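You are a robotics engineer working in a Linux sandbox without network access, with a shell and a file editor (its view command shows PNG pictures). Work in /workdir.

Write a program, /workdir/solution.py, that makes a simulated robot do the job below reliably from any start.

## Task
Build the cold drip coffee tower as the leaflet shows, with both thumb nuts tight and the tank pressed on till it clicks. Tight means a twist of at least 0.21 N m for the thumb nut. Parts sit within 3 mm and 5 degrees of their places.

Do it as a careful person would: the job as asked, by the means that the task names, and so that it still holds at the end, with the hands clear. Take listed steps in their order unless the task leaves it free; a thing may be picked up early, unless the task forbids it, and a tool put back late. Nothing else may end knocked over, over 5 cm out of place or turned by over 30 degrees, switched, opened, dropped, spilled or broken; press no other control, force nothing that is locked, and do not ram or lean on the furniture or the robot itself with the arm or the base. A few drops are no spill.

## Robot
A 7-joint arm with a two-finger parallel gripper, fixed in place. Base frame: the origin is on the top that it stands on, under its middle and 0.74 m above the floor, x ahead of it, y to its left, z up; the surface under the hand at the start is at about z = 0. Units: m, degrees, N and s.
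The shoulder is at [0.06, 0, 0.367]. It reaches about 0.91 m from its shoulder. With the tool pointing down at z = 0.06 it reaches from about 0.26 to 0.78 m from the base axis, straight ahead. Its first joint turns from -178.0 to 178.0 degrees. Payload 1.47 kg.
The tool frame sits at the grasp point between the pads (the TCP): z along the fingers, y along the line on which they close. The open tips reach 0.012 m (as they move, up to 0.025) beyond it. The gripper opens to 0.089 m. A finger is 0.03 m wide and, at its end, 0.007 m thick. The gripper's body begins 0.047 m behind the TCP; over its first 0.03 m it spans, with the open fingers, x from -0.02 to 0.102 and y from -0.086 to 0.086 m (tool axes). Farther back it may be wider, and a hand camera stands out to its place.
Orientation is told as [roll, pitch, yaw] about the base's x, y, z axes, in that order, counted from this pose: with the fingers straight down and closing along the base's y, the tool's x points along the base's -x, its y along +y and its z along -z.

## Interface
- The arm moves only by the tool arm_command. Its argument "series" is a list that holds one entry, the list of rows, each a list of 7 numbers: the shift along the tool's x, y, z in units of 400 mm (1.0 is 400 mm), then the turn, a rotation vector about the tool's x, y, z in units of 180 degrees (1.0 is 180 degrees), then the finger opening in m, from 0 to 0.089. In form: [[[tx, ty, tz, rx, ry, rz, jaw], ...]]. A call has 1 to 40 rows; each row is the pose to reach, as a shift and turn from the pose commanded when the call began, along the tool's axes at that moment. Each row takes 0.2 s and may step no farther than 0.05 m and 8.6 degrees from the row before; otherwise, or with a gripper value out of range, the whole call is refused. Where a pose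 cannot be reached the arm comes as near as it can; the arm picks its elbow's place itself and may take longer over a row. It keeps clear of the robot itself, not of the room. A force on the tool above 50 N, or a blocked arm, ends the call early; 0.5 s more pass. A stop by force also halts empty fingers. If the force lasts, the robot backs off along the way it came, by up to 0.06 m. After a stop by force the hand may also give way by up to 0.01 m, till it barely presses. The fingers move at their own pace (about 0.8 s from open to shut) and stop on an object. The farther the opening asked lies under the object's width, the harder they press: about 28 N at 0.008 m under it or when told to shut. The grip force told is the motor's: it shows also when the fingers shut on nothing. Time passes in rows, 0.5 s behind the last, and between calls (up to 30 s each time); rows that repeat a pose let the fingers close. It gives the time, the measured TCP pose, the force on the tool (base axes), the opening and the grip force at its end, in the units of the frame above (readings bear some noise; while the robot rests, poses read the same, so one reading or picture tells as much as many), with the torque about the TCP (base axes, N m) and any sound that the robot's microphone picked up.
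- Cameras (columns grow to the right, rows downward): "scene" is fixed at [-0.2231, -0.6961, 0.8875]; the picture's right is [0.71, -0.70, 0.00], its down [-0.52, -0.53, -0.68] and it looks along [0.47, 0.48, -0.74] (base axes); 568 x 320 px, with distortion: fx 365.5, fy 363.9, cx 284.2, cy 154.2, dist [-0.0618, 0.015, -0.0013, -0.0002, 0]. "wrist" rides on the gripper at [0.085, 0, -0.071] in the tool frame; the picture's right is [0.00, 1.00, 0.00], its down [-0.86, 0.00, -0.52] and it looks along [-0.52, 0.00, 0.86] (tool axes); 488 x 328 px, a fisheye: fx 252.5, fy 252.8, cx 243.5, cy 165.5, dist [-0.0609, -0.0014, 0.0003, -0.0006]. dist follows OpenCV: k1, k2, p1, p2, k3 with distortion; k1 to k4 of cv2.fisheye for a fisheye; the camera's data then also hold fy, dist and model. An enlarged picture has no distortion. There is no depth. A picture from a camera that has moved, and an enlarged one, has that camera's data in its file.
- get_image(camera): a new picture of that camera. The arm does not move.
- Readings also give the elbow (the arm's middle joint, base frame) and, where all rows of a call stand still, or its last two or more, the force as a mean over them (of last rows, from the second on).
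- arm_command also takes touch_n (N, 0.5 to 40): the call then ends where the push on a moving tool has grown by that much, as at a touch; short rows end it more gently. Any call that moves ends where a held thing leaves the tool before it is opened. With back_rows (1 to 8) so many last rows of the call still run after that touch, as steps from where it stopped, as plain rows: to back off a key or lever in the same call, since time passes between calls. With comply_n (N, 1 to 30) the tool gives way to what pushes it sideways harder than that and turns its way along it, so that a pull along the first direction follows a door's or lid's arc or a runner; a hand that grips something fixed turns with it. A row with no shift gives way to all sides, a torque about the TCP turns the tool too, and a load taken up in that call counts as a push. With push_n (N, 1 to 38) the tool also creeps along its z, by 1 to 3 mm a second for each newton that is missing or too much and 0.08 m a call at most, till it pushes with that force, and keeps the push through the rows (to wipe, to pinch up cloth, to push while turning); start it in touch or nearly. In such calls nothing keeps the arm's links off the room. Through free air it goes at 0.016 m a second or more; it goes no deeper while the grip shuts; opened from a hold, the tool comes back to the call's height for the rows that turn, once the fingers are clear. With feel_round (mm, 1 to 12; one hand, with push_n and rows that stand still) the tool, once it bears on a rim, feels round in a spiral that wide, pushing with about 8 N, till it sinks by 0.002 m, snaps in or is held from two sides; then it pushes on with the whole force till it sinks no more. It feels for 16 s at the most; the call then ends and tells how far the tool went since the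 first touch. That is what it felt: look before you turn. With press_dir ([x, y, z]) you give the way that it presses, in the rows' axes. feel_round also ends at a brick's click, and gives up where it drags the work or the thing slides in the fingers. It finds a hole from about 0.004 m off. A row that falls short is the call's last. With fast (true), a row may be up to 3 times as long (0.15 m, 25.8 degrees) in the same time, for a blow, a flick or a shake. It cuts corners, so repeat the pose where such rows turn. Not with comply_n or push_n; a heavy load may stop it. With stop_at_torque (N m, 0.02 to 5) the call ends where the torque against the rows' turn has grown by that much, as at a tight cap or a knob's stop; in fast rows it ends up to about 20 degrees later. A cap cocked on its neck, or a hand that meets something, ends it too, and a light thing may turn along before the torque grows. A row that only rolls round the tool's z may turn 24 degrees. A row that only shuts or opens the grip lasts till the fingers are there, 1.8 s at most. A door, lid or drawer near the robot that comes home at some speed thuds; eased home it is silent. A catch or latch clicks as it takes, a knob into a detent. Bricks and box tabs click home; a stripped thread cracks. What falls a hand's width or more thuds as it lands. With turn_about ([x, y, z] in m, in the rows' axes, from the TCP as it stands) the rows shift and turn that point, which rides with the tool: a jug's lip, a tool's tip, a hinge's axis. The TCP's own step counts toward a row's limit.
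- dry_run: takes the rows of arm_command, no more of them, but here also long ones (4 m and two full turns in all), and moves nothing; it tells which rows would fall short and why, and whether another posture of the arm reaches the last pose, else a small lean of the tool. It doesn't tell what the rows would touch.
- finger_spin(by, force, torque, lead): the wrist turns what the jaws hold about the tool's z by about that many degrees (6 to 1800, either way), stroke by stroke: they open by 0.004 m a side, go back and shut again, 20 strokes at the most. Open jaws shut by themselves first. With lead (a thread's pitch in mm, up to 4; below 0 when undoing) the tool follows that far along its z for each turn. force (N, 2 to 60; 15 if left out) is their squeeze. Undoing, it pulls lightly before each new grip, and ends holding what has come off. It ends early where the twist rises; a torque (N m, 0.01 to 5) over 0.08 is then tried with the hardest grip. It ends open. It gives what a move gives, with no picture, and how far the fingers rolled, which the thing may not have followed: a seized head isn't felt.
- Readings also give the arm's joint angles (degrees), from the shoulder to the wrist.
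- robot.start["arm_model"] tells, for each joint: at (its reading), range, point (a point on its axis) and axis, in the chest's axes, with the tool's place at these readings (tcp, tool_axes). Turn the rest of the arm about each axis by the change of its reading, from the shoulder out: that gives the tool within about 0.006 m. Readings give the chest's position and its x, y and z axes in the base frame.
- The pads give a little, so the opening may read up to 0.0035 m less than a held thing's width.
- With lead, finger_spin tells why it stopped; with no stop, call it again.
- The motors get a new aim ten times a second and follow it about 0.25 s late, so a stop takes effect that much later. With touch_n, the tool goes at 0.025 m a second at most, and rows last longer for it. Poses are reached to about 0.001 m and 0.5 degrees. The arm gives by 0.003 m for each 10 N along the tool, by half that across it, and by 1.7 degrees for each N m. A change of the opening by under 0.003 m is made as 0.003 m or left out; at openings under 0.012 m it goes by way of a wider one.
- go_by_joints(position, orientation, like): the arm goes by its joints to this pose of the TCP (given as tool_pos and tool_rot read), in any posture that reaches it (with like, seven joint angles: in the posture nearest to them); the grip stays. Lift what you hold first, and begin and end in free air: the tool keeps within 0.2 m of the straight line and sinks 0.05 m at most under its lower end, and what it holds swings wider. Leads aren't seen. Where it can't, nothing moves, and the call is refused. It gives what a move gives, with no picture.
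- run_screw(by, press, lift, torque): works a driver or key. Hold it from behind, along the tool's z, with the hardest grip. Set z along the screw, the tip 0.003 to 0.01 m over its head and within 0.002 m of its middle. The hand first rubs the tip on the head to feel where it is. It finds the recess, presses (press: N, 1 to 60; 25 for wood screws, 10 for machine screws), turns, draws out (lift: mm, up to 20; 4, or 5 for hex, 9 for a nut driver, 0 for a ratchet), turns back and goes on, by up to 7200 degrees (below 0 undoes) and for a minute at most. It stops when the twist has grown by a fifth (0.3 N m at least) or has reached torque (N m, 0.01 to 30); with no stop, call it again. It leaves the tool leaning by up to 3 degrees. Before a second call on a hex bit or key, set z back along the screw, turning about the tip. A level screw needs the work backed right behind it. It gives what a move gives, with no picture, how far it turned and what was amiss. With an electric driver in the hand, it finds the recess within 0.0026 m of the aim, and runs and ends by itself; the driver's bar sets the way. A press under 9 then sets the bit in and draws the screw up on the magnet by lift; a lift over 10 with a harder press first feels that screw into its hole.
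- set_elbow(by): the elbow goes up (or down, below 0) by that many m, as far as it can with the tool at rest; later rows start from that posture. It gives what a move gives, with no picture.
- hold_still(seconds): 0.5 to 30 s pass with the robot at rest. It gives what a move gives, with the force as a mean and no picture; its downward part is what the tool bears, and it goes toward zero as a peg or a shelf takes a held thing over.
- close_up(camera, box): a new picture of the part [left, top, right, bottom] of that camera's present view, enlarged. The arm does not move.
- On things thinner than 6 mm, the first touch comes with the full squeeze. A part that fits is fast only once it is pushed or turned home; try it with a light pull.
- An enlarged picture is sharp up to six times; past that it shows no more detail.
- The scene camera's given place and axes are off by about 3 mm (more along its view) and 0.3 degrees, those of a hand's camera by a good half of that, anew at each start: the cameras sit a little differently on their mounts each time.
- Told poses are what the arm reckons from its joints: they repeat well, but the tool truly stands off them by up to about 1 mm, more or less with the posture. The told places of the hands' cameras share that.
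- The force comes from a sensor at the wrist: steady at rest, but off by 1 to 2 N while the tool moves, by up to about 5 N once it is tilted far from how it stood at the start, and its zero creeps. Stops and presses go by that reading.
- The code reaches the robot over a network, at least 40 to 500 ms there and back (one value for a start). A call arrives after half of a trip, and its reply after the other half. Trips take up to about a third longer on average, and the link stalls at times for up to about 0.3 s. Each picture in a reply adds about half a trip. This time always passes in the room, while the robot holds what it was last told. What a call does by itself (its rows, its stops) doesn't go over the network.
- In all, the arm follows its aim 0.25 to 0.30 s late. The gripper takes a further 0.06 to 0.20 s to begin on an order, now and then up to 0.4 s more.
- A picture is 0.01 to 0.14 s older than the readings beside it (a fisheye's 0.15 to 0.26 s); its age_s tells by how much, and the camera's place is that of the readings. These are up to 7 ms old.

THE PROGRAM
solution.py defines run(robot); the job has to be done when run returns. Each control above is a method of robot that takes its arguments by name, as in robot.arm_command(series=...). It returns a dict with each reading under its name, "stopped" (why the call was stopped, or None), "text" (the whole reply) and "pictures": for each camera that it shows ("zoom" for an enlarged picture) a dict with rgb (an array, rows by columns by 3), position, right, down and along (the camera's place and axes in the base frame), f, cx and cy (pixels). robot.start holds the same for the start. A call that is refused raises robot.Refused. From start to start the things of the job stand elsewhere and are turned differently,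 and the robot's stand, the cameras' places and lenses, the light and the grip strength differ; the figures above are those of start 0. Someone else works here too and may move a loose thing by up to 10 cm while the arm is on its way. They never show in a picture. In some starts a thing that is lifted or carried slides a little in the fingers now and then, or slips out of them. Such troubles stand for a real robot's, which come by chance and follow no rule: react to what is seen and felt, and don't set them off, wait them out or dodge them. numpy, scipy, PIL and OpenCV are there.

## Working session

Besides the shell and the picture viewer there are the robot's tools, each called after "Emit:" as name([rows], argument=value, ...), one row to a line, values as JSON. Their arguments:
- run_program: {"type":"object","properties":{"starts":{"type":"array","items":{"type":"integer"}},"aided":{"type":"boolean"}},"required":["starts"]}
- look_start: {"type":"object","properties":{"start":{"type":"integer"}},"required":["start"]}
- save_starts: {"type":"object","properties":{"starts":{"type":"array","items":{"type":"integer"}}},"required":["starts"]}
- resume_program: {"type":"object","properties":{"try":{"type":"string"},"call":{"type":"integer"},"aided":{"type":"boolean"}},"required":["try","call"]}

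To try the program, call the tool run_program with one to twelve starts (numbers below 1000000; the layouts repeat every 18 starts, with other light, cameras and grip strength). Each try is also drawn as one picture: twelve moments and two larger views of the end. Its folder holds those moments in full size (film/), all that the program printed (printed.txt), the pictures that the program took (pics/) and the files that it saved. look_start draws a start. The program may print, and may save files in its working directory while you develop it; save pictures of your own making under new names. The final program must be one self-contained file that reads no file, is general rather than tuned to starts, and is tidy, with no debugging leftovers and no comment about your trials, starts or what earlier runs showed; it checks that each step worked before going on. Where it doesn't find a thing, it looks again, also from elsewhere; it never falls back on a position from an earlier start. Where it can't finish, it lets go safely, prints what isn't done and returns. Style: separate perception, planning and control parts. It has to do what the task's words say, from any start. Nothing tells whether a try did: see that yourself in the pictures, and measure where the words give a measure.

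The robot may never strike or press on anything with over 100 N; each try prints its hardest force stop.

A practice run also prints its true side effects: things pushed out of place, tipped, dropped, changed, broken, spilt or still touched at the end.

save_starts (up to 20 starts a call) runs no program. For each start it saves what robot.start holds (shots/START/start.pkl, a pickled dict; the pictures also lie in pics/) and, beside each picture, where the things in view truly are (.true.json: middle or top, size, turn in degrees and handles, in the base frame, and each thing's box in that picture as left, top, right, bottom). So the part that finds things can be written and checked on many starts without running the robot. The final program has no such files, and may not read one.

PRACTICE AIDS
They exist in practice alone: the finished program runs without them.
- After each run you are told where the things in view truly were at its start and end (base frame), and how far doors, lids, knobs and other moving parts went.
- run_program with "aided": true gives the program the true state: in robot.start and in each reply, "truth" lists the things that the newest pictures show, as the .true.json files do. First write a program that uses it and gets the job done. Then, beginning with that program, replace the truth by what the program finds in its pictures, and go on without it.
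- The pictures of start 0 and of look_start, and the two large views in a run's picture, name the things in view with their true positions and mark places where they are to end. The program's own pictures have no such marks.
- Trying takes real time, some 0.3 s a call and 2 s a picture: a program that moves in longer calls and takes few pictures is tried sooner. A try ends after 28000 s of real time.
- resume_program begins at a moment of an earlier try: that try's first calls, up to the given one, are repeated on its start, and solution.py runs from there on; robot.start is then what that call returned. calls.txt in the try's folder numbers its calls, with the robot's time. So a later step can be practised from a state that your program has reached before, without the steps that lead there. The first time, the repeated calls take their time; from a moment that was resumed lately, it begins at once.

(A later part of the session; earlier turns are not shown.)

Emit:
run_program(starts=[180,181,182,183,184,185,186,187,188,189,190,191])

```text
start 180: the program ran to its end; ended at 2280 s after 1302 calls; force stops 0; side effects: none; picture: runs/035_start180/film.png
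truly, at the start (base frame, m): drip tower base middle [0.288, -0.136, 0.122], turned 6.0 degrees; long sleeve middle [0.433, 0.217, 0.063], turned -90.0 degrees; short sleeve middle [0.226, 0.234, 0.038], turned 131.0 degrees; rod collar middle [0.31, 0.28, 0.004], turned 12.0 degrees; long sleeve middle [0.433, 0.147, 0.063], turned -90.0 degrees; short sleeve middle [0.326, 0.072, 0.038], turned -84.0 degrees; rod collar middle [0.39, 0.209, 0.014], turned 26.0 degrees; wide hole shelf middle [0.174, 0.05, 0.025], turned -96.0 degrees; small hole shelf middle [0.261, 0.041, 0.025], turned -96.0 degrees; small carafe middle [0.261, -0.36, 0.037], turned 158.0 degrees; grounds cup middle [0.306, -0.65, 0.033], turned -175.0 degrees; stem filter middle [0.263, -0.515, 0.038], turned 104.0 degrees; drip valve middle [0.155, -0.29, 0.02], turned -180.0 degrees; tank lid middle [0.106, -0.38, 0.015], turned 102.0 degrees; thumb nut middle [0.523, 0.137, 0.008], turned -123.0 degrees; thumb nut middle [0.344, -0.026, 0.009], turned -122.0 degrees
truly, at the end (base frame, m): drip tower base middle [0.288, -0.134, 0.122], turned 6.0 degrees; long sleeve middle [0.358, -0.127, 0.074], turned 178.0 degrees; short sleeve middle [0.358, -0.128, 0.174], turned 43.0 degrees; rod collar middle [0.357, -0.128, 0.226], turned -18.0 degrees; long sleeve middle [0.219, -0.14, 0.074], turned -92.0 degrees; short sleeve middle [0.219, -0.141, 0.174], turned -170.0 degrees; rod collar middle [0.219, -0.14, 0.226], turned -76.0 degrees; wide hole shelf middle [0.289, -0.134, 0.132], turned -174.0 degrees; small hole shelf middle [0.289, -0.134, 0.217], turned -174.0 degrees; small carafe middle [0.289, -0.134, 0.059], turned -150.0 degrees; grounds cup middle [0.289, -0.135, 0.142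], turned -128.0 degrees; stem filter middle [0.291, -0.135, 0.151], turned 156.0 degrees; drip valve middle [0.289, -0.134, 0.222], turned -138.0 degrees; tank lid middle [0.29, -0.134, 0.321], turned 168.0 degrees; thumb nut middle [0.219, -0.141, 0.237], turned 137.0 degrees; thumb nut middle [0.358, -0.127, 0.237], turned -106.0 degrees
Trying again: the hand met something on its way to the carafe.
Trying again: the wide-hole shelf is not held so that it can be put in its place.
Trying again: the wide-hole shelf is not where it was.
Trying again: the short sleeve does not go onto its seat.
Trying again: the arm was stopped: the held thing left the tool; the commanded pose is now the measured one.
The tower is built.

start 181: the program ran to its end; ended at 1977 s after 1091 calls; force stops 0; side effects: none; picture: runs/035_start181/film.png
truly, at the start (base frame, m): drip tower base middle [0.268, -0.253, 0.122], turned -88.0 degrees; long sleeve middle [0.418, 0.098, 0.063], turned -90.0 degrees; short sleeve middle [0.497, 0.067, 0.038], turned -150.0 degrees; rod collar middle [0.384, 0.19, 0.004], turned 113.0 degrees; long sleeve middle [0.417, 0.028, 0.063], turned -90.0 degrees; short sleeve middle [0.403, -0.016, 0.048], turned -65.0 degrees; wide hole shelf middle [0.183, 0.011, 0.025], turned -97.0 degrees; small hole shelf middle [0.27, 0.0, 0.025], turned -97.0 degrees; small carafe middle [0.033, -0.344, 0.037], turned 152.0 degrees; grounds cup middle [0.405, -0.412, 0.033], turned 94.0 degrees; stem filter middle [0.216, -0.513, 0.038], turned 172.0 degrees; drip valve middle [0.217, -0.619, 0.02], turned 151.0 degrees; tank lid middle [0.278, -0.716, 0.015], turned -158.0 degrees; thumb nut middle [0.418, -0.319, 0.008], turned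 -134.0 degrees; thumb nut middle [0.37, 0.102, 0.018], turned 132.0 degrees; water tank middle [0.331, -0.51, 0.028], turned -142.0 degrees
truly, at the end (base frame, m): drip tower base middle [0.268, -0.252, 0.122], turned -88.0 degrees; long sleeve middle [0.266, -0.182, 0.074], turned -124.0 degrees; short sleeve middle [0.265, -0.182, 0.174], turned 160.0 degrees; rod collar middle [0.271, -0.322, 0.226], turned 38.0 degrees; long sleeve middle [0.271, -0.322, 0.074], turned -109.0 degrees; short sleeve middle [0.271, -0.323, 0.174], turned -97.0 degrees; wide hole shelf middle [0.268, -0.253, 0.132], turned 92.0 degrees; small hole shelf middle [0.268, -0.252, 0.217], turned 92.0 degrees; small carafe middle [0.268, -0.252, 0.059], turned -176.0 degrees; grounds cup middle [0.267, -0.253, 0.142], turned 81.0 degrees; drip valve middle [0.268, -0.252, 0.222], turned 177.0 degrees; tank lid middle [0.267, -0.252, 0.321], turned 68.0 degrees; thumb nut middle [0.271, -0.322, 0.237], turned -175.0 degrees; thumb nut middle [0.265, -0.182, 0.237], turned 87.0 degrees; water tank middle [0.268, -0.252, 0.273], turned -132.0 degrees; leaflet middle [0.58, -0.327, 0.133], turned -90.0 degrees
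Trying again: the arm was stopped: stopped in row 1: the held thing left the tool; the commanded pose is now the measured one.
Trying again: the drip valve is not where it was.
The tower is built.

start 182: the program ran to its end; ended at 2174 s after 1331 calls; force stops 0; side effects: none; picture: runs/035_start182/film.png
truly, at the start (base frame, m): drip tower base middle [0.276, -0.115, 0.122], turned -128.0 degrees; long sleeve middle [0.672, 0.059, 0.063], turned -135.0 degrees; short sleeve middle [0.601, 0.059, 0.048], turned 78.0 degrees; rod collar middle [0.559, 0.125, 0.004], turned -97.0 degrees; long sleeve middle [0.622, 0.01, 0.063], turned -135.0 degrees; short sleeve middle [0.589, -0.123, 0.01], turned -136.0 degrees; rod collar middle [0.496, 0.268, 0.004], turned -65.0 degrees; wide hole shelf middle [0.332, 0.139, 0.025], turned -115.0 degrees; small hole shelf middle [0.412, 0.102, 0.025], turned -115.0 degrees; small carafe middle [0.15, -0.502, 0.037], turned 49.0 degrees; grounds cup middle [0.395, -0.182, 0.033], turned 84.0 degrees; stem filter middle [-0.104, -0.351, 0.038], turned 149.0 degrees; drip valve middle [0.059, -0.269, 0.02], turned 91.0 degrees; tank lid middle [0.083, -0.36, 0.015], turned 75.0 degrees; thumb nut middle [0.718, -0.085, 0.008], turned -27.0 degrees; thumb nut middle [0.654, 0.167, 0.008], turned 171.0 degrees
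truly, at the end (base frame, m): drip tower base middle [0.275, -0.115, 0.122], turned -128.0 degrees; long sleeve middle [0.319, -0.059, 0.074], turned -105.0 degrees; short sleeve middle [0.232, -0.17, 0.174], turned 42.0 degrees; rod collar middle [0.232, -0.169, 0.226], turned -149.0 degrees; long sleeve middle [0.232, -0.17, 0.074], turned -121.0 degrees; short sleeve middle [0.318, -0.06, 0.174], turned -120.0 degrees; rod collar middle [0.319, -0.06, 0.226], turned -119.0 degrees; wide hole shelf middle [0.275, -0.115, 0.132], turned 52.0 degrees; small hole shelf middle [0.276, -0.115, 0.217], turned -128.0 degrees; small carafe middle [0.274, -0.114, 0.059], turned 150.0 degrees; grounds cup middle [0.275, -0.115, 0.142], turned 116.0 degrees; stem filter middle [0.275, -0.115, 0.151], turned -104.0 degrees; drip valve middle [0.275, -0.114, 0.222], turned 178.0 degrees; tank lid middle [0.275, -0.114, 0.321], turned 146.0 degrees; thumb nut middle [0.232, -0.17, 0.237], turned -112.0 degrees; thumb nut middle [0.318, -0.06, 0.237], turned 131.0 degrees
Trying again: the long sleeve is not on its seat.
Trying again: the fingers did not close on the short sleeve.
Trying again: the arm was stopped: stopped in row 1: the held thing left the tool; the commanded pose is now the measured one.
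Trying again: the collar is not on its seat.
Trying again: the lid has slid in the fingers.
The tower is built.

start 183: the program ran to its end; ended at 2874 s after 1773 calls; force stops 0; side effects: none; picture: runs/035_start183/film.png
truly, at the start (base frame, m): drip tower base middle [0.298, -0.111, 0.122], turned -84.0 degrees; long sleeve middle [0.433, 0.317, 0.063], turned -90.0 degrees; short sleeve middle [0.455, 0.062, 0.038], turned -85.0 degrees; rod collar middle [0.514, 0.179, 0.004], turned 65.0 degrees; long sleeve middle [0.433, 0.247, 0.063], turned -90.0 degrees; short sleeve middle [0.266, 0.344, 0.038], turned 34.0 degrees; rod collar middle [0.31, 0.211, 0.004], turned 65.0 degrees; wide hole shelf middle [0.158, 0.182, 0.025], turned -92.0 degrees; small hole shelf middle [0.246, 0.178, 0.025], turned -92.0 degrees; small carafe middle [0.176, -0.195, 0.037], turned 19.0 degrees; grounds cup middle [0.007, -0.384, 0.033], turned -12.0 degrees; stem filter middle [0.082, -0.297, 0.038], turned -139.0 degrees; drip valve middle [0.42, -0.108, 0.02], turned -25.0 degrees; tank lid middle [0.381, -0.375, 0.015], turned 138.0 degrees; thumb nut middle [0.404, 0.023, 0.008], turned -85.0 degrees; thumb nut middle [0.131, 0.309, 0.008], turned -8.0 degrees
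truly, at the end (base frame, m): drip tower base middle [0.295, -0.112, 0.122], turned -84.0 degrees; long sleeve middle [0.288, -0.042, 0.074], turned -129.0 degrees; short sleeve middle [0.303, -0.181, 0.174], turned -123.0 degrees; long sleeve middle [0.303, -0.181, 0.074], turned -122.0 degrees; short sleeve middle [0.288, -0.042, 0.174], turned -17.0 degrees; rod collar middle [0.288, -0.042, 0.226], turned 57.0 degrees; wide hole shelf middle [0.295, -0.112, 0.132], turned 96.0 degrees; small hole shelf middle [0.295, -0.112, 0.217], turned 96.0 degrees; small carafe middle [0.295, -0.112, 0.059], turned 23.0 degrees; grounds cup middle [0.296, -0.113, 0.142], turned 39.0 degrees; drip valve middle [0.296, -0.112, 0.222], turned -35.0 degrees; tank lid middle [0.297, -0.112, 0.321], turned 164.0 degrees; thumb nut middle [0.287, -0.042, 0.237], turned 168.0 degrees; thumb nut middle [0.303, -0.181, 0.237], turned -174.0 degrees; water tank middle [0.296, -0.112, 0.273], turned -10.0 degrees; leaflet middle [0.584, -0.108, 0.133], turned -90.0 degrees
Trying again: the wide-hole shelf is not held so that it can be put in its place.
Trying again: the wide-hole shelf is not where it was.
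Trying again: the arm was stopped: stopped in row 1: the held thing left the tool; the commanded pose is now the measured one.
Trying again: the arm finds no way.
Trying again: the arm was stopped: stopped in row 1: the held thing left the tool; the commanded pose is now the measured one.
Trying again: the arm finds no way.
Trying again: the arm finds no way.
Trying again: the arm finds no way.
Trying again: the arm finds no way.
Trying again: the arm finds no way.
Trying again: the arm finds no way.
Trying again: the arm finds no way.
Trying again: the arm finds no way.
Trying again: the arm finds no way.
Trying again: the arm finds no way.
Trying again: the arm finds no way.
Trying again: the arm finds no way.
Trying again: the arm finds no way.
Trying again: the arm finds no way.
Trying again: the arm finds no way.
Trying again: the arm finds no way.
Trying again: the arm finds no way.
Trying again: the arm was stopped: stopped in row 2: the held thing left the tool; the commanded pose is now the measured one.
The tower is built.

start 184: the program ran to its end; ended at 2544 s after 1367 calls; force stops 0; side effects: none; picture: runs/035_start184/film.png
truly, at the start (base frame, m): drip tower base middle [0.249, -0.276, 0.122], turned -87.0 degrees; long sleeve middle [0.465, 0.154, 0.063], turned -104.0 degrees; short sleeve middle [0.373, -0.232, 0.038], turned 152.0 degrees; rod collar middle [0.544, 0.059, 0.004], turned -161.0 degrees; long sleeve middle [0.448, 0.086, 0.063], turned -104.0 degrees; short sleeve middle [0.392, -0.418, 0.038], turned -67.0 degrees; rod collar middle [0.418, -0.234, 0.004], turned 171.0 degrees; wide hole shelf middle [0.17, 0.002, 0.025], turned -83.0 degrees; small hole shelf middle [0.257, 0.012, 0.025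], turned -83.0 degrees; small carafe middle [0.271, -0.565, 0.037], turned 87.0 degrees; grounds cup middle [0.162, -0.592, 0.033], turned -115.0 degrees; stem filter middle [0.148, -0.299, 0.038], turned -28.0 degrees; drip valve middle [0.312, -0.457, 0.02], turned -114.0 degrees; tank lid middle [0.445, -0.635, 0.015], turned 117.0 degrees; thumb nut middle [0.422, -0.111, 0.008], turned 89.0 degrees; thumb nut middle [0.393, 0.154, 0.018], turned 93.0 degrees
truly, at the end (base frame, m): drip tower base middle [0.249, -0.275, 0.122], turned -87.0 degrees; long sleeve middle [0.245, -0.206, 0.074], turned 170.0 degrees; short sleeve middle [0.245, -0.206, 0.174], turned 133.0 degrees; rod collar middle [0.245, -0.206, 0.226], turned 174.0 degrees; long sleeve middle [0.254, -0.345, 0.074], turned -161.0 degrees; short sleeve middle [0.253, -0.346, 0.174], turned -64.0 degrees; rod collar middle [0.253, -0.346, 0.226], turned -169.0 degrees; wide hole shelf middle [0.249, -0.276, 0.132], turned -87.0 degrees; small hole shelf middle [0.249, -0.276, 0.217], turned -87.0 degrees; small carafe middle [0.249, -0.274, 0.059], turned 102.0 degrees; grounds cup middle [0.248, -0.276, 0.142], turned -97.0 degrees; drip valve middle [0.249, -0.275, 0.222], turned -111.0 degrees; tank lid middle [0.249, -0.276, 0.321], turned -29.0 degrees; thumb nut middle [0.245, -0.206, 0.237], turned -117.0 degrees; thumb nut middle [0.253, -0.345, 0.237], turned 20.0 degrees; water tank middle [0.249, -0.275, 0.273], turned -162.0 degrees
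Trying again: the arm was stopped: stopped in row 2: the held thing left the tool; the commanded pose is now the measured one.
Trying again: the arm was stopped: stopped in row 1: the held thing left the tool; the commanded pose is now the measured one.
Trying again: the arm was stopped: the held thing left the tool; the commanded pose is now the measured one.
Trying again: the tank is not where it was.
The tower is built.

start 185: the program ran to its end; ended at 1732 s after 1047 calls; force stops 0; side effects: none; picture: runs/035_start185/film.png
truly, at the start (base frame, m): drip tower base middle [0.27, -0.159, 0.122], turned -104.0 degrees; long sleeve middle [0.419, 0.279, 0.063], turned -88.0 degrees; short sleeve middle [0.347, -0.007, 0.038], turned -119.0 degrees; long sleeve middle [0.422, 0.209, 0.063], turned -88.0 degrees; short sleeve middle [0.626, 0.169, 0.038], turned 79.0 degrees; rod collar middle [0.363, 0.292, 0.014], turned -48.0 degrees; wide hole shelf middle [0.17, 0.092, 0.025], turned -75.0 degrees; small hole shelf middle [0.255, 0.115, 0.025], turned -75.0 degrees; small carafe middle [0.42, -0.273, 0.037], turned -174.0 degrees; grounds cup middle [0.09, -0.247, 0.033], turned 4.0 degrees; stem filter middle [0.061, -0.419, 0.038], turned -17.0 degrees; drip valve middle [0.319, -0.35, 0.02], turned -82.0 degrees; tank lid middle [0.259, -0.572, 0.015], turned -156.0 degrees; thumb nut middle [0.407, -0.007, 0.008], turned -65.0 degrees; thumb nut middle [0.203, 0.279, 0.008], turned -171.0 degrees; water tank middle [0.321, -0.461, 0.028], turned 162.0 degrees
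truly, at the end (base frame, m): drip tower base middle [0.27, -0.158, 0.122], turned -104.0 degrees; long sleeve middle [0.288, -0.09, 0.074], turned -111.0 degrees; short sleeve middle [0.254, -0.226, 0.174], turned -142.0 degrees; long sleeve middle [0.254, -0.226, 0.074], turned -117.0 degrees; short sleeve middle [0.287, -0.09, 0.174], turned -55.0 degrees; rod collar middle [0.287, -0.09, 0.226], turned -93.0 degrees; wide hole shelf middle [0.271, -0.158, 0.132], turned -104.0 degrees; small hole shelf middle [0.271, -0.158, 0.217], turned 76.0 degrees; small carafe middle [0.27, -0.158, 0.059], turned 142.0 degrees; grounds cup middle [0.271, -0.157, 0.142], turned 19.0 degrees; drip valve middle [0.271, -0.158, 0.222], turned -67.0 degrees; tank lid middle [0.271, -0.159, 0.321], turned -123.0 degrees; thumb nut middle [0.253, -0.226, 0.237], turned -114.0 degrees; thumb nut middle [0.287, -0.09, 0.237], turned 114.0 degrees; water tank middle [0.271, -0.158, 0.273], turned -43.0 degrees; leaflet middle [0.577, -0.12, 0.133], turned -89.0 degrees
The tower is built.

start 186: the program ran to its end; ended at 1664 s after 1092 calls; force stops 0; side effects: none; picture: runs/035_start186/film.png
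truly, at the start (base frame, m): drip tower base middle [0.258, -0.278, 0.122], turned -89.0 degrees; long sleeve middle [0.426, 0.107, 0.063], turned -89.0 degrees; short sleeve middle [0.375, 0.057, 0.048], turned -152.0 degrees; rod collar middle [0.3, 0.132, 0.004], turned 32.0 degrees; long sleeve middle [0.428, 0.037, 0.063], turned -89.0 degrees; short sleeve middle [0.518, -0.004, 0.038], turned 14.0 degrees; rod collar middle [0.392, -0.239, 0.004], turned 71.0 degrees; wide hole shelf middle [0.194, -0.009, 0.025], turned -96.0 degrees; small hole shelf middle [0.282, -0.019, 0.025], turned -96.0 degrees; small carafe middle [0.316, -0.488, 0.037], turned -36.0 degrees; grounds cup middle [0.194, -0.46, 0.033], turned 148.0 degrees; stem filter middle [0.396, -0.632, 0.038], turned 37.0 degrees; drip valve middle [0.116, -0.379, 0.02], turned -175.0 degrees; tank lid middle [0.206, -0.648, 0.015], turned 119.0 degrees; thumb nut middle [0.37, -0.176, 0.008], turned -169.0 degrees; thumb nut middle [0.361, 0.177, 0.008], turned 112.0 degrees
truly, at the end (base frame, m): drip tower base middle [0.26, -0.276, 0.122], turned -87.0 degrees; long sleeve middle [0.257, -0.207, 0.074], turned -170.0 degrees; short sleeve middle [0.263, -0.346, 0.174], turned 162.0 degrees; rod collar middle [0.256, -0.205, 0.226], turned -6.0 degrees; long sleeve middle [0.263, -0.347, 0.074], turned -176.0 degrees; short sleeve middle [0.256, -0.206, 0.174], turned -49.0 degrees; rod collar middle [0.263, -0.346, 0.226], turned 59.0 degrees; wide hole shelf middle [0.259, -0.276, 0.132], turned -87.0 degrees; small hole shelf middle [0.26, -0.276, 0.217], turned 93.0 degrees; small carafe middle [0.259, -0.276, 0.059], turned -48.0 degrees; grounds cup middle [0.259, -0.276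, 0.142], turned 167.0 degrees; drip valve middle [0.26, -0.276, 0.222], turned -162.0 degrees; tank lid middle [0.26, -0.276, 0.321], turned 137.0 degrees; thumb nut middle [0.263, -0.346, 0.237], turned 149.0 degrees; thumb nut middle [0.256, -0.206, 0.237], turned -16.0 degrees; water tank middle [0.26, -0.276, 0.273], turned -117.0 degrees
Trying again: the arm was stopped: stopped in row 1: the held thing left the tool; the commanded pose is now the measured one.
Trying again: the thumb nut is not where it was.
The tower is built.

start 187: the program ran to its end; ended at 2464 s after 1311 calls; force stops 0; side effects: none; picture: runs/035_start187/film.png
truly, at the start (base frame, m): drip tower base middle [0.413, -0.117, 0.122], turned 24.0 degrees; long sleeve middle [0.742, 0.13, 0.063], turned -135.0 degrees; short sleeve middle [0.684, -0.056, 0.038], turned 151.0 degrees; rod collar middle [0.55, 0.181, 0.004], turned -121.0 degrees; long sleeve middle [0.693, 0.08, 0.063], turned -135.0 degrees; short sleeve middle [0.542, 0.045, 0.048], turned 65.0 degrees; rod collar middle [0.844, 0.072, 0.004], turned 172.0 degrees; wide hole shelf middle [0.325, 0.184, 0.025], turned -119.0 degrees; small hole shelf middle [0.402, 0.142, 0.025], turned -119.0 degrees; small carafe middle [0.067, -0.192, 0.037], turned 155.0 degrees; grounds cup middle [0.224, 0.003, 0.033], turned 143.0 degrees; stem filter middle [0.169, 0.107, 0.038], turned -57.0 degrees; drip valve middle [0.001, -0.281, 0.02], turned -179.0 degrees; tank lid middle [0.187, -0.263, 0.015], turned -165.0 degrees; thumb nut middle [0.721, -0.016, 0.008], turned 154.0 degrees; thumb nut middle [0.672, 0.138, 0.018], turned -14.0 degrees
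truly, at the end (base frame, m): drip tower base middle [0.413, -0.117, 0.122], turned 24.0 degrees; long sleeve middle [0.478, -0.089, 0.074], turned 152.0 degrees; short sleeve middle [0.684, -0.056, 0.038], turned 151.0 degrees; rod collar middle [0.55, 0.181, 0.004], turned -121.0 degrees; long sleeve middle [0.349, -0.145, 0.074], turned -119.0 degrees; short sleeve middle [0.542, 0.045, 0.048], turned 65.0 degrees; rod collar middle [0.844, 0.072, 0.004], turned 172.0 degrees; wide hole shelf middle [0.414, -0.117, 0.132], turned -156.0 degrees; small hole shelf middle [0.402, 0.142, 0.025], turned -119.0 degrees; small carafe middle [0.414, -0.118, 0.059], turned 175.0 degrees; grounds cup middle [0.413, -0.117, 0.142], turned 167.0 degrees; stem filter middle [0.468, 0.337, 0.011], turned 138.0 degrees; drip valve middle [-0.001, -0.302, 0.02], turned -168.0 degrees; tank lid middle [0.187, -0.263, 0.015], turned -165.0 degrees; thumb nut middle [0.672, 0.138, 0.018], turned -14.0 degrees; water tank middle [0.186, -0.442, 0.028], turned 134.0 degrees
Trying again: the carafe is not where it was.
Trying again: the arm was stopped: the held thing left the tool; the commanded pose is now the measured one.
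Trying again: the stem filter is not where it was.
Trying again: the stem filter is not where it was.
Trying again: the stem filter is not where it was.
Trying again: the stem filter is not where it was.
Trying again: there is no free way for the arm.
Trying again: there is no free way for the arm.
Trying again: there is no free way for the arm.
Trying again: there is no free way for the arm.
Trying again: there is no free way for the arm.
Trying again: there is no free way for the arm.
Trying again: there is no free way for the arm.
Trying again: there is no free way for the arm.
Trying again: there is no free way for the arm.
Trying again: there is no free way for the arm.
Trying again: there is no free way for the arm.
Trying again: there is no free way for the arm.
Trying again: there is no free way for the arm.
Trying again: there is no free way for the arm.
Trying again: there is no free way for the arm.
Trying again: there is no free way for the arm.
Stopped: the stem filter could not be built in. Not built in: stem filter, short sleeve, short sleeve, small-hole shelf, collar, collar, thumb nut, thumb nut, drip valve, tank, lid.

start 188: the program ran to its end; ended at 2020 s after 1166 calls; force stops 0; side effects: none; picture: runs/035_start188/film.png
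truly, at the start (base frame, m): drip tower base middle [0.28, 0.039, 0.122], turned -83.0 degrees; long sleeve middle [0.429, 0.394, 0.063], turned -100.0 degrees; short sleeve middle [0.407, 0.49, 0.038], turned -123.0 degrees; rod collar middle [0.588, 0.395, 0.004], turned -136.0 degrees; long sleeve middle [0.416, 0.325, 0.063], turned -100.0 degrees; short sleeve middle [0.531, 0.356, 0.038], turned -161.0 degrees; rod collar middle [0.471, 0.507, 0.004], turned -4.0 degrees; wide hole shelf middle [0.12, 0.285, 0.025], turned -75.0 degrees; small hole shelf middle [0.205, 0.307, 0.025], turned -75.0 degrees; small carafe middle [0.083, -0.251, 0.037], turned 149.0 degrees; grounds cup middle [0.416, -0.076, 0.033], turned 107.0 degrees; stem filter middle [0.219, -0.138, 0.038], turned 71.0 degrees; drip valve middle [0.355, -0.186, 0.02], turned 93.0 degrees; tank lid middle [0.239, -0.436, 0.015], turned 5.0 degrees; thumb nut middle [0.23, 0.477, 0.008], turned 165.0 degrees; thumb nut middle [0.401, 0.091, 0.008], turned -132.0 degrees
truly, at the end (base frame, m): drip tower base middle [0.28, 0.039, 0.122], turned -83.0 degrees; long sleeve middle [0.272, 0.108, 0.074], turned -61.0 degrees; short sleeve middle [0.272, 0.108, 0.174], turned -131.0 degrees; rod collar middle [0.29, -0.032, 0.226], turned -143.0 degrees; long sleeve middle [0.29, -0.031, 0.074], turned -62.0 degrees; short sleeve middle [0.289, -0.031, 0.174], turned -177.0 degrees; rod collar middle [0.272, 0.108, 0.226], turned 3.0 degrees; wide hole shelf middle [0.28, 0.038, 0.132], turned -83.0 degrees; small hole shelf middle [0.281, 0.039, 0.217], turned -83.0 degrees; small carafe middle [0.281, 0.038, 0.059], turned -174.0 degrees; grounds cup middle [0.28, 0.038, 0.142], turned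 114.0 degrees; drip valve middle [0.282, 0.038, 0.222], turned 150.0 degrees; tank lid middle [0.282, 0.038, 0.321], turned 88.0 degrees; thumb nut middle [0.289, -0.031, 0.237], turned 98.0 degrees; thumb nut middle [0.272, 0.108, 0.237], turned -69.0 degrees; water tank middle [0.282, 0.038, 0.273], turned -7.0 degrees
Trying again: the collar is not where it was.
The tower is built.

start 189: the program ran to its end; ended at 1741 s after 1018 calls; force stops 0; side effects: none; picture: runs/035_start189/film.png
truly, at the start (base frame, m): drip tower base middle [0.257, -0.187, 0.122], turned 132.0 degrees; long sleeve middle [0.633, 0.01, 0.063], turned -132.0 degrees; short sleeve middle [0.403, -0.136, 0.038], turned -8.0 degrees; rod collar middle [0.634, 0.086, 0.004], turned 118.0 degrees; long sleeve middle [0.586, -0.042, 0.063], turned -132.0 degrees; short sleeve middle [0.782, 0.019, 0.038], turned 171.0 degrees; rod collar middle [0.628, -0.143, 0.004], turned -96.0 degrees; wide hole shelf middle [0.32, 0.164, 0.025], turned -168.0 degrees; small hole shelf middle [0.338, 0.078, 0.025], turned -168.0 degrees; small carafe middle [0.095, -0.262, 0.037], turned -79.0 degrees; grounds cup middle [0.021, -0.521, 0.033], turned -77.0 degrees; stem filter middle [0.108, -0.458, 0.038], turned 67.0 degrees; drip valve middle [0.354, -0.086, 0.02], turned -175.0 degrees; tank lid middle [-0.121, -0.24, 0.015], turned 55.0 degrees; thumb nut middle [0.592, 0.206, 0.008], turned 163.0 degrees; thumb nut middle [0.42, -0.198, 0.008], turned -167.0 degrees
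truly, at the end (base frame, m): drip tower base middle [0.256, -0.187, 0.122], turned 131.0 degrees; long sleeve middle [0.21, -0.135, 0.074], turned 71.0 degrees; short sleeve middle [0.302, -0.239, 0.174], turned -55.0 degrees; rod collar middle [0.302, -0.239, 0.226], turned 24.0 degrees; long sleeve middle [0.303, -0.24, 0.074], turned -106.0 degrees; short sleeve middle [0.21, -0.134, 0.174], turned -27.0 degrees; rod collar middle [0.21, -0.134, 0.226], turned 174.0 degrees; wide hole shelf middle [0.256, -0.187, 0.132], turned 131.0 degrees; small hole shelf middle [0.256, -0.187, 0.217], turned 131.0 degrees; small carafe middle [0.256, -0.187, 0.059], turned -68.0 degrees; grounds cup middle [0.256, -0.187, 0.142], turned -5.0 degrees; stem filter middle [0.255, -0.187, 0.151], turned 109.0 degrees; drip valve middle [0.256, -0.187, 0.222], turned 155.0 degrees; tank lid middle [0.257, -0.187, 0.321], turned 126.0 degrees; thumb nut middle [0.209, -0.134, 0.237], turned 69.0 degrees; thumb nut middle [0.302, -0.239, 0.237], turned 109.0 degrees
The tower is built.

start 190: the program ran to its end; ended at 1682 s after 1070 calls; force stops 0; side effects: none; picture: runs/035_start190/film.png
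truly, at the start (base frame, m): drip tower base middle [0.242, 0.223, 0.122], turned -78.0 degrees; long sleeve middle [0.433, 0.617, 0.063], turned -90.0 degrees; short sleeve middle [0.354, 0.547, 0.048], turned -139.0 degrees; rod collar middle [0.323, 0.439, 0.004], turned -25.0 degrees; long sleeve middle [0.433, 0.547, 0.063], turned -90.0 degrees; short sleeve middle [0.496, 0.469, 0.038], turned -57.0 degrees; rod collar middle [0.37, 0.326, 0.004], turned 79.0 degrees; wide hole shelf middle [0.147, 0.501, 0.025], turned -112.0 degrees; small hole shelf middle [0.229, 0.468, 0.025], turned -112.0 degrees; small carafe middle [0.379, 0.017, 0.037], turned -156.0 degrees; grounds cup middle [0.34, -0.176, 0.033], turned -131.0 degrees; stem filter middle [0.258, 0.016, 0.038], turned -82.0 degrees; drip valve middle [0.394, 0.093, 0.02], turned 113.0 degrees; tank lid middle [0.135, -0.158, 0.015], turned -42.0 degrees; thumb nut middle [0.486, 0.694, 0.008], turned -85.0 degrees; thumb nut middle [0.535, 0.519, 0.008], turned -90.0 degrees
truly, at the end (base frame, m): drip tower base middle [0.24, 0.222, 0.122], turned -78.0 degrees; long sleeve middle [0.226, 0.292, 0.074], turned 42.0 degrees; short sleeve middle [0.226, 0.291, 0.174], turned -145.0 degrees; long sleeve middle [0.255, 0.154, 0.074], turned -26.0 degrees; short sleeve middle [0.255, 0.154, 0.174], turned -103.0 degrees; rod collar middle [0.255, 0.154, 0.226], turned 45.0 degrees; wide hole shelf middle [0.241, 0.223, 0.132], turned 102.0 degrees; small hole shelf middle [0.241, 0.222, 0.217], turned -78.0 degrees; small carafe middle [0.24, 0.223, 0.059], turned -110.0 degrees; grounds cup middle [0.241, 0.223, 0.142], turned -30.0 degrees; drip valve middle [0.241, 0.223, 0.222], turned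 154.0 degrees; tank lid middle [0.242, 0.224, 0.321], turned 89.0 degrees; thumb nut middle [0.226, 0.291, 0.237], turned -132.0 degrees; thumb nut middle [0.255, 0.154, 0.237], turned -135.0 degrees; water tank middle [0.241, 0.223, 0.273], turned 162.0 degrees
The tower is built.

start 191: the program ran to its end; ended at 0 s after 0 calls; force stops 0; side effects: none; picture: runs/035_start191/film.png
truly, at the start (base frame, m): drip tower base middle [0.14, -0.231, 0.122], turned 138.0 degrees; long sleeve middle [0.601, -0.011, 0.063], turned -135.0 degrees; short sleeve middle [0.324, -0.112, 0.038], turned -26.0 degrees; long sleeve middle [0.552, -0.061, 0.063], turned -135.0 degrees; short sleeve middle [0.542, 0.12, 0.038], turned 90.0 degrees; rod collar middle [0.483, 0.131, 0.004], turned 48.0 degrees; wide hole shelf middle [0.327, 0.118, 0.025], turned -163.0 degrees; small hole shelf middle [0.352, 0.034, 0.025], turned -163.0 degrees; small carafe middle [0.15, -0.607, 0.037], turned 70.0 degrees; grounds cup middle [-0.124, -0.525, 0.033], turned 38.0 degrees; stem filter middle [-0.017, -0.361, 0.038], turned -56.0 degrees; drip valve middle [0.098, -0.405, 0.02], turned 138.0 degrees; tank lid middle [0.0, -0.537, 0.015], turned 121.0 degrees; thumb nut middle [0.559, -0.149, 0.008], turned -73.0 degrees; thumb nut middle [0.491, -0.134, 0.018], turned 87.0 degrees; water tank middle [-0.234, -0.334, 0.028], turned 155.0 degrees
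truly, at the end (base frame, m): drip tower base middle [0.14, -0.231, 0.122], turned 138.0 degrees; long sleeve middle [0.601, -0.011, 0.063], turned -135.0 degrees; short sleeve middle [0.324, -0.112, 0.038], turned -26.0 degrees; long sleeve middle [0.552, -0.061, 0.063], turned -135.0 degrees; short sleeve middle [0.542, 0.12, 0.038], turned 90.0 degrees; rod collar middle [0.483, 0.131, 0.004], turned 48.0 degrees; wide hole shelf middle [0.327, 0.118, 0.025], turned -163.0 degrees; small hole shelf middle [0.352, 0.034, 0.025], turned -163.0 degrees; small carafe middle [0.15, -0.607, 0.037], turned 70.0 degrees; grounds cup middle [-0.124, -0.525, 0.033], turned 38.0 degrees; stem filter middle [-0.017, -0.361, 0.038], turned -56.0 degrees; drip valve middle [0.098, -0.405, 0.02], turned 138.0 degrees; tank lid middle [0.0, -0.537, 0.015], turned 121.0 degrees; thumb nut middle [0.559, -0.149, 0.008], turned -73.0 degrees; thumb nut middle [0.491, -0.134, 0.018], turned 87.0 degrees; water tank middle [-0.234, -0.334, 0.028], turned 155.0 degrees
Stopped: the table is not in view. Not built in: long sleeve, long sleeve, carafe, wide-hole shelf, grounds cup, stem filter, short sleeve, short sleeve, small-hole shelf, collar, collar, thumb nut, thumb nut, drip valve, tank, lid.
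```

```bash
cd /workdir; cat src/30_view.py; ls runs/035_start191 runs/035_start191/pics; ls runs/035_start187; tail -5 runs/035_start187/calls.txt | cut -c1-300
```

```text
# ======================================================================================
# Perception: pictures
# ======================================================================================

class View:
    """A picture with its camera. For the wrist camera, opening tells where the fingers hide the view.

    Load are the solids of a part in the hand. Free, if set, marks the pixels that known things don't account for."""

    def __init__(self, picture, opening=None):
        self.rgb = picture["rgb"]
        self.size = np.array(self.rgb.shape[1::-1])
        self.focal = np.array([picture["f"], picture.get("fy", picture["f"])])
        self.centre = np.array([picture["cx"], picture["cy"]])
        self.lens, self.bend = picture.get("model"), picture.get("dist")
        axes = np.column_stack([picture["right"], picture["down"], picture["along"]])
        self.told = pose(picture["position"], Rotation.from_matrix(axes).as_matrix())
        self.at = self.told
        self.opening, self.load, self.tint, self.free = opening, [], None, None

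    def mount(self, error):
        """Puts the camera where it truly sits; error is its pose in the frame that the robot tells."""
        self.at = self.told @ error
        return self

    @cached_property
    def levels(self):
        """Log brightness, in which shade changes differences little."""
        return np.log(self.rgb.astype(np.float32) + 6)

    @cached_property
    def grain(self):
        """How much the pixels scatter, in steps of brightness."""
        rgb = self.rgb.astype(np.float32)
        return 1.48 * np.median(np.abs(cv2.GaussianBlur(rgb, (0, 0), 1) - cv2.GaussianBlur(rgb, (0, 0), 2)))

    @cached_property
    def materials(self):
        return materials(self, self.tint)

    @property
    def tool(self):
        return self.told @ inverse(CAMERA)

    @property
    def eye(self):
        return self.at[:3, 3]

    def project(self, points):
        p = (points - self.eye) @ self.at[:3, :3]
        if self.lens == "fisheye":
            r = np.hypot(p[..., 0], p[..., 1]) + 1e-9
            t = np.arctan2(r, p[..., 2])
            k, t2 = self.bend, np.minimum(t * t, 2.0)
            xy = p[..., :2] * (t * (1 + t2 * (k[0] + t2 * (k[1] + t2 * (k[2] + t2 * k[3])))) / r)[..., None]
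        else:
            xy = p[..., :2] / np.maximum(p[..., 2:], 1e-4)
            if self.bend is not None:
                r2 = np.minimum((xy * xy).sum(-1, keepdims=True), 4.0)
                xy = xy * (1 + r2 * (self.bend[0] + r2 * self.bend[1]))
        return self.centre + self.focal * xy

    def sample(self, image, pixels):
        """The image's values at these pixels, zero outside."""
        flat = np.clip(pixels.reshape(-1, 2), -10, 4000).astype(np.float32)
        padded = np.zeros((-(-len(flat) // 1024) * 1024, 2), np.float32)
        padded[:len(flat)] = flat
        values = cv2.remap(image, padded.reshape(-1, 1024, 2), None, cv2.INTER_LINEAR)
        return values.reshape(len(padded), -1)[:len(flat)].reshape(pixels.shape[:-1] + image.shape[2:])

    def paint(self, mask, solids, value):
        for solid in solids:
            points = solid.skin(np.clip(max(solid.half[:2]) / 3, 0.004, 0.02))
            points = points[(points - self.eye) @ self.at[:3, 2] > 0.01]
            if len(points) > 2:
                outline = cv2.convexHull(np.rint(8 * np.clip(self.project(points), -3000, 3000)).astype(np.int32))
                cv2.fillConvexPoly(mask, outline, value, shift=3)

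    @cached_property
    def hand(self):
        """The hand's solids that may stand in the picture."""
        solids = [] if self.opening is None else finger_solids(self.opening) + palm_solids()[:1]
        return [s.moved(self.tool) for s in solids]

    def inside(self, points):
        pixels = self.project(points)
        inside = ((pixels > 2) & (pixels < self.size - 3)).all(-1) & (unit(points - self.eye) @ self.at[:3, 2] > 0.53)
        return inside if self.free is None or not pixels.size else inside & (self.sample(self.free, pixels) > 0.5)

    def open_pixels(self):
        """1 where the picture shows the room, 0 where the hand or the lens's rim is."""
        mask = np.ones(self.rgb.shape[:2], np.uint8)
        if self.lens == "fisheye":
            rows, columns = np.indices(mask.shape)
            mask[np.hypot(columns - self.centre[0], rows - self.centre[1]) > 0.96 * self.focal[0]] = 0
        if self.opening is not None:
            self.paint(mask, self.hand, 0)
            rim = 2 * int(0.012 * self.focal[0]) + 1
            mask = cv2.erode(mask, np.ones((rim, rim), np.uint8))
        return mask.astype(np.float32)


def ramp(value, low, high):
    return np.clip((value - low) / (high - low), 0, 1).astype(np.float32)


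def ground_grid(low, high, step, height=0.0):
    """Points of a level grid, indexed by x and then y."""
    xs, ys = np.meshgrid(np.arange(low[0], high[0], step), np.arange(low[1], high[1], step), indexing="ij")
    return np.dstack([xs, ys, np.full_like(xs, height)]).astype(np.float32)


def find_table(views):
    """The blue table top as a box whose x axis points away from its open side."""
    cell, half = 0.01, (0.395, 0.6, 0.02)
    grid = ground_grid((-1.4, -1.4), (1.405, 1.405), cell)
    blue, seen = np.zeros((2,) + grid.shape[:2], np.float32)
    for view in views:
        red, green, blue_part = np.moveaxis(cv2.blur(view.rgb, (3, 3)).astype(np.float32) + 4, 2, 0)
        like_top = (blue_part > 1.22 * red) & (green > 1.08 * red) & (blue_part > 1.06 * green) & (blue_part > 60)
        pixels, free = view.project(grid), view.open_pixels()
        view.paint(free, STAND + [s.grown(0.01, 0) for s in POLE[:1]], 0)
        ahead = (grid - view.eye) @ view.at[:3, 2] > 0
        blue += view.sample(like_top * free, pixels) * ahead
        seen += view.sample(free, pixels) * ahead
    votes = np.where((blue > 0.7) & (blue > 0.3 * seen), 1, -0.3 * np.minimum(seen, 1)).astype(np.float32)

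    def placed(yaw):
        """The most votes that a table turned by yaw collects, and its pose there."""
        axes = turn(Z, yaw)
        cells = np.moveaxis((grid @ axes.T - grid[0, 0])[..., :2] / cell, 2, 0)
        sums = ndimage.uniform_filter(ndimage.map_coordinates(votes, cells, order=1),
                                      [2 * int(side / cell) + 1 for side in half[:2]], mode="constant")
        middle = axes @ grid[np.unravel_index(sums.argmax(), sums.shape)]
        return sums.max(), pose(middle - Z * half[2], turn(Z, yaw + 180 * (axes[:, 0] @ middle < 0)))

    rough = max(range(0, 180, 5), key=lambda yaw: placed(yaw)[0])
    share, at = max(map(placed, rough + np.arange(-4, 4.1, 0.5)), key=lambda found: found[0])
    if share < 0.1:
        raise Trouble("the table is not in view")
    return Solid(at, half)

runs/035_start191:
film
film.png
pics
printed.txt
solution.py

runs/035_start191/pics:
000_scene.json
000_scene.png
000_wrist.json
000_wrist.png
calls.txt
film
film.png
pics
printed.txt
solution.py
1306 2443.8 s arm_command
1307 2445.5 s arm_command
1308 2446.7 s arm_command
1309 2448.3 s arm_command
1310 2463.8 s hold_still
```

Emit:
save_starts(starts=[191])

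```text
shots/191: start.pkl, pics/000_scene.true.json, pics/000_wrist.true.json
```

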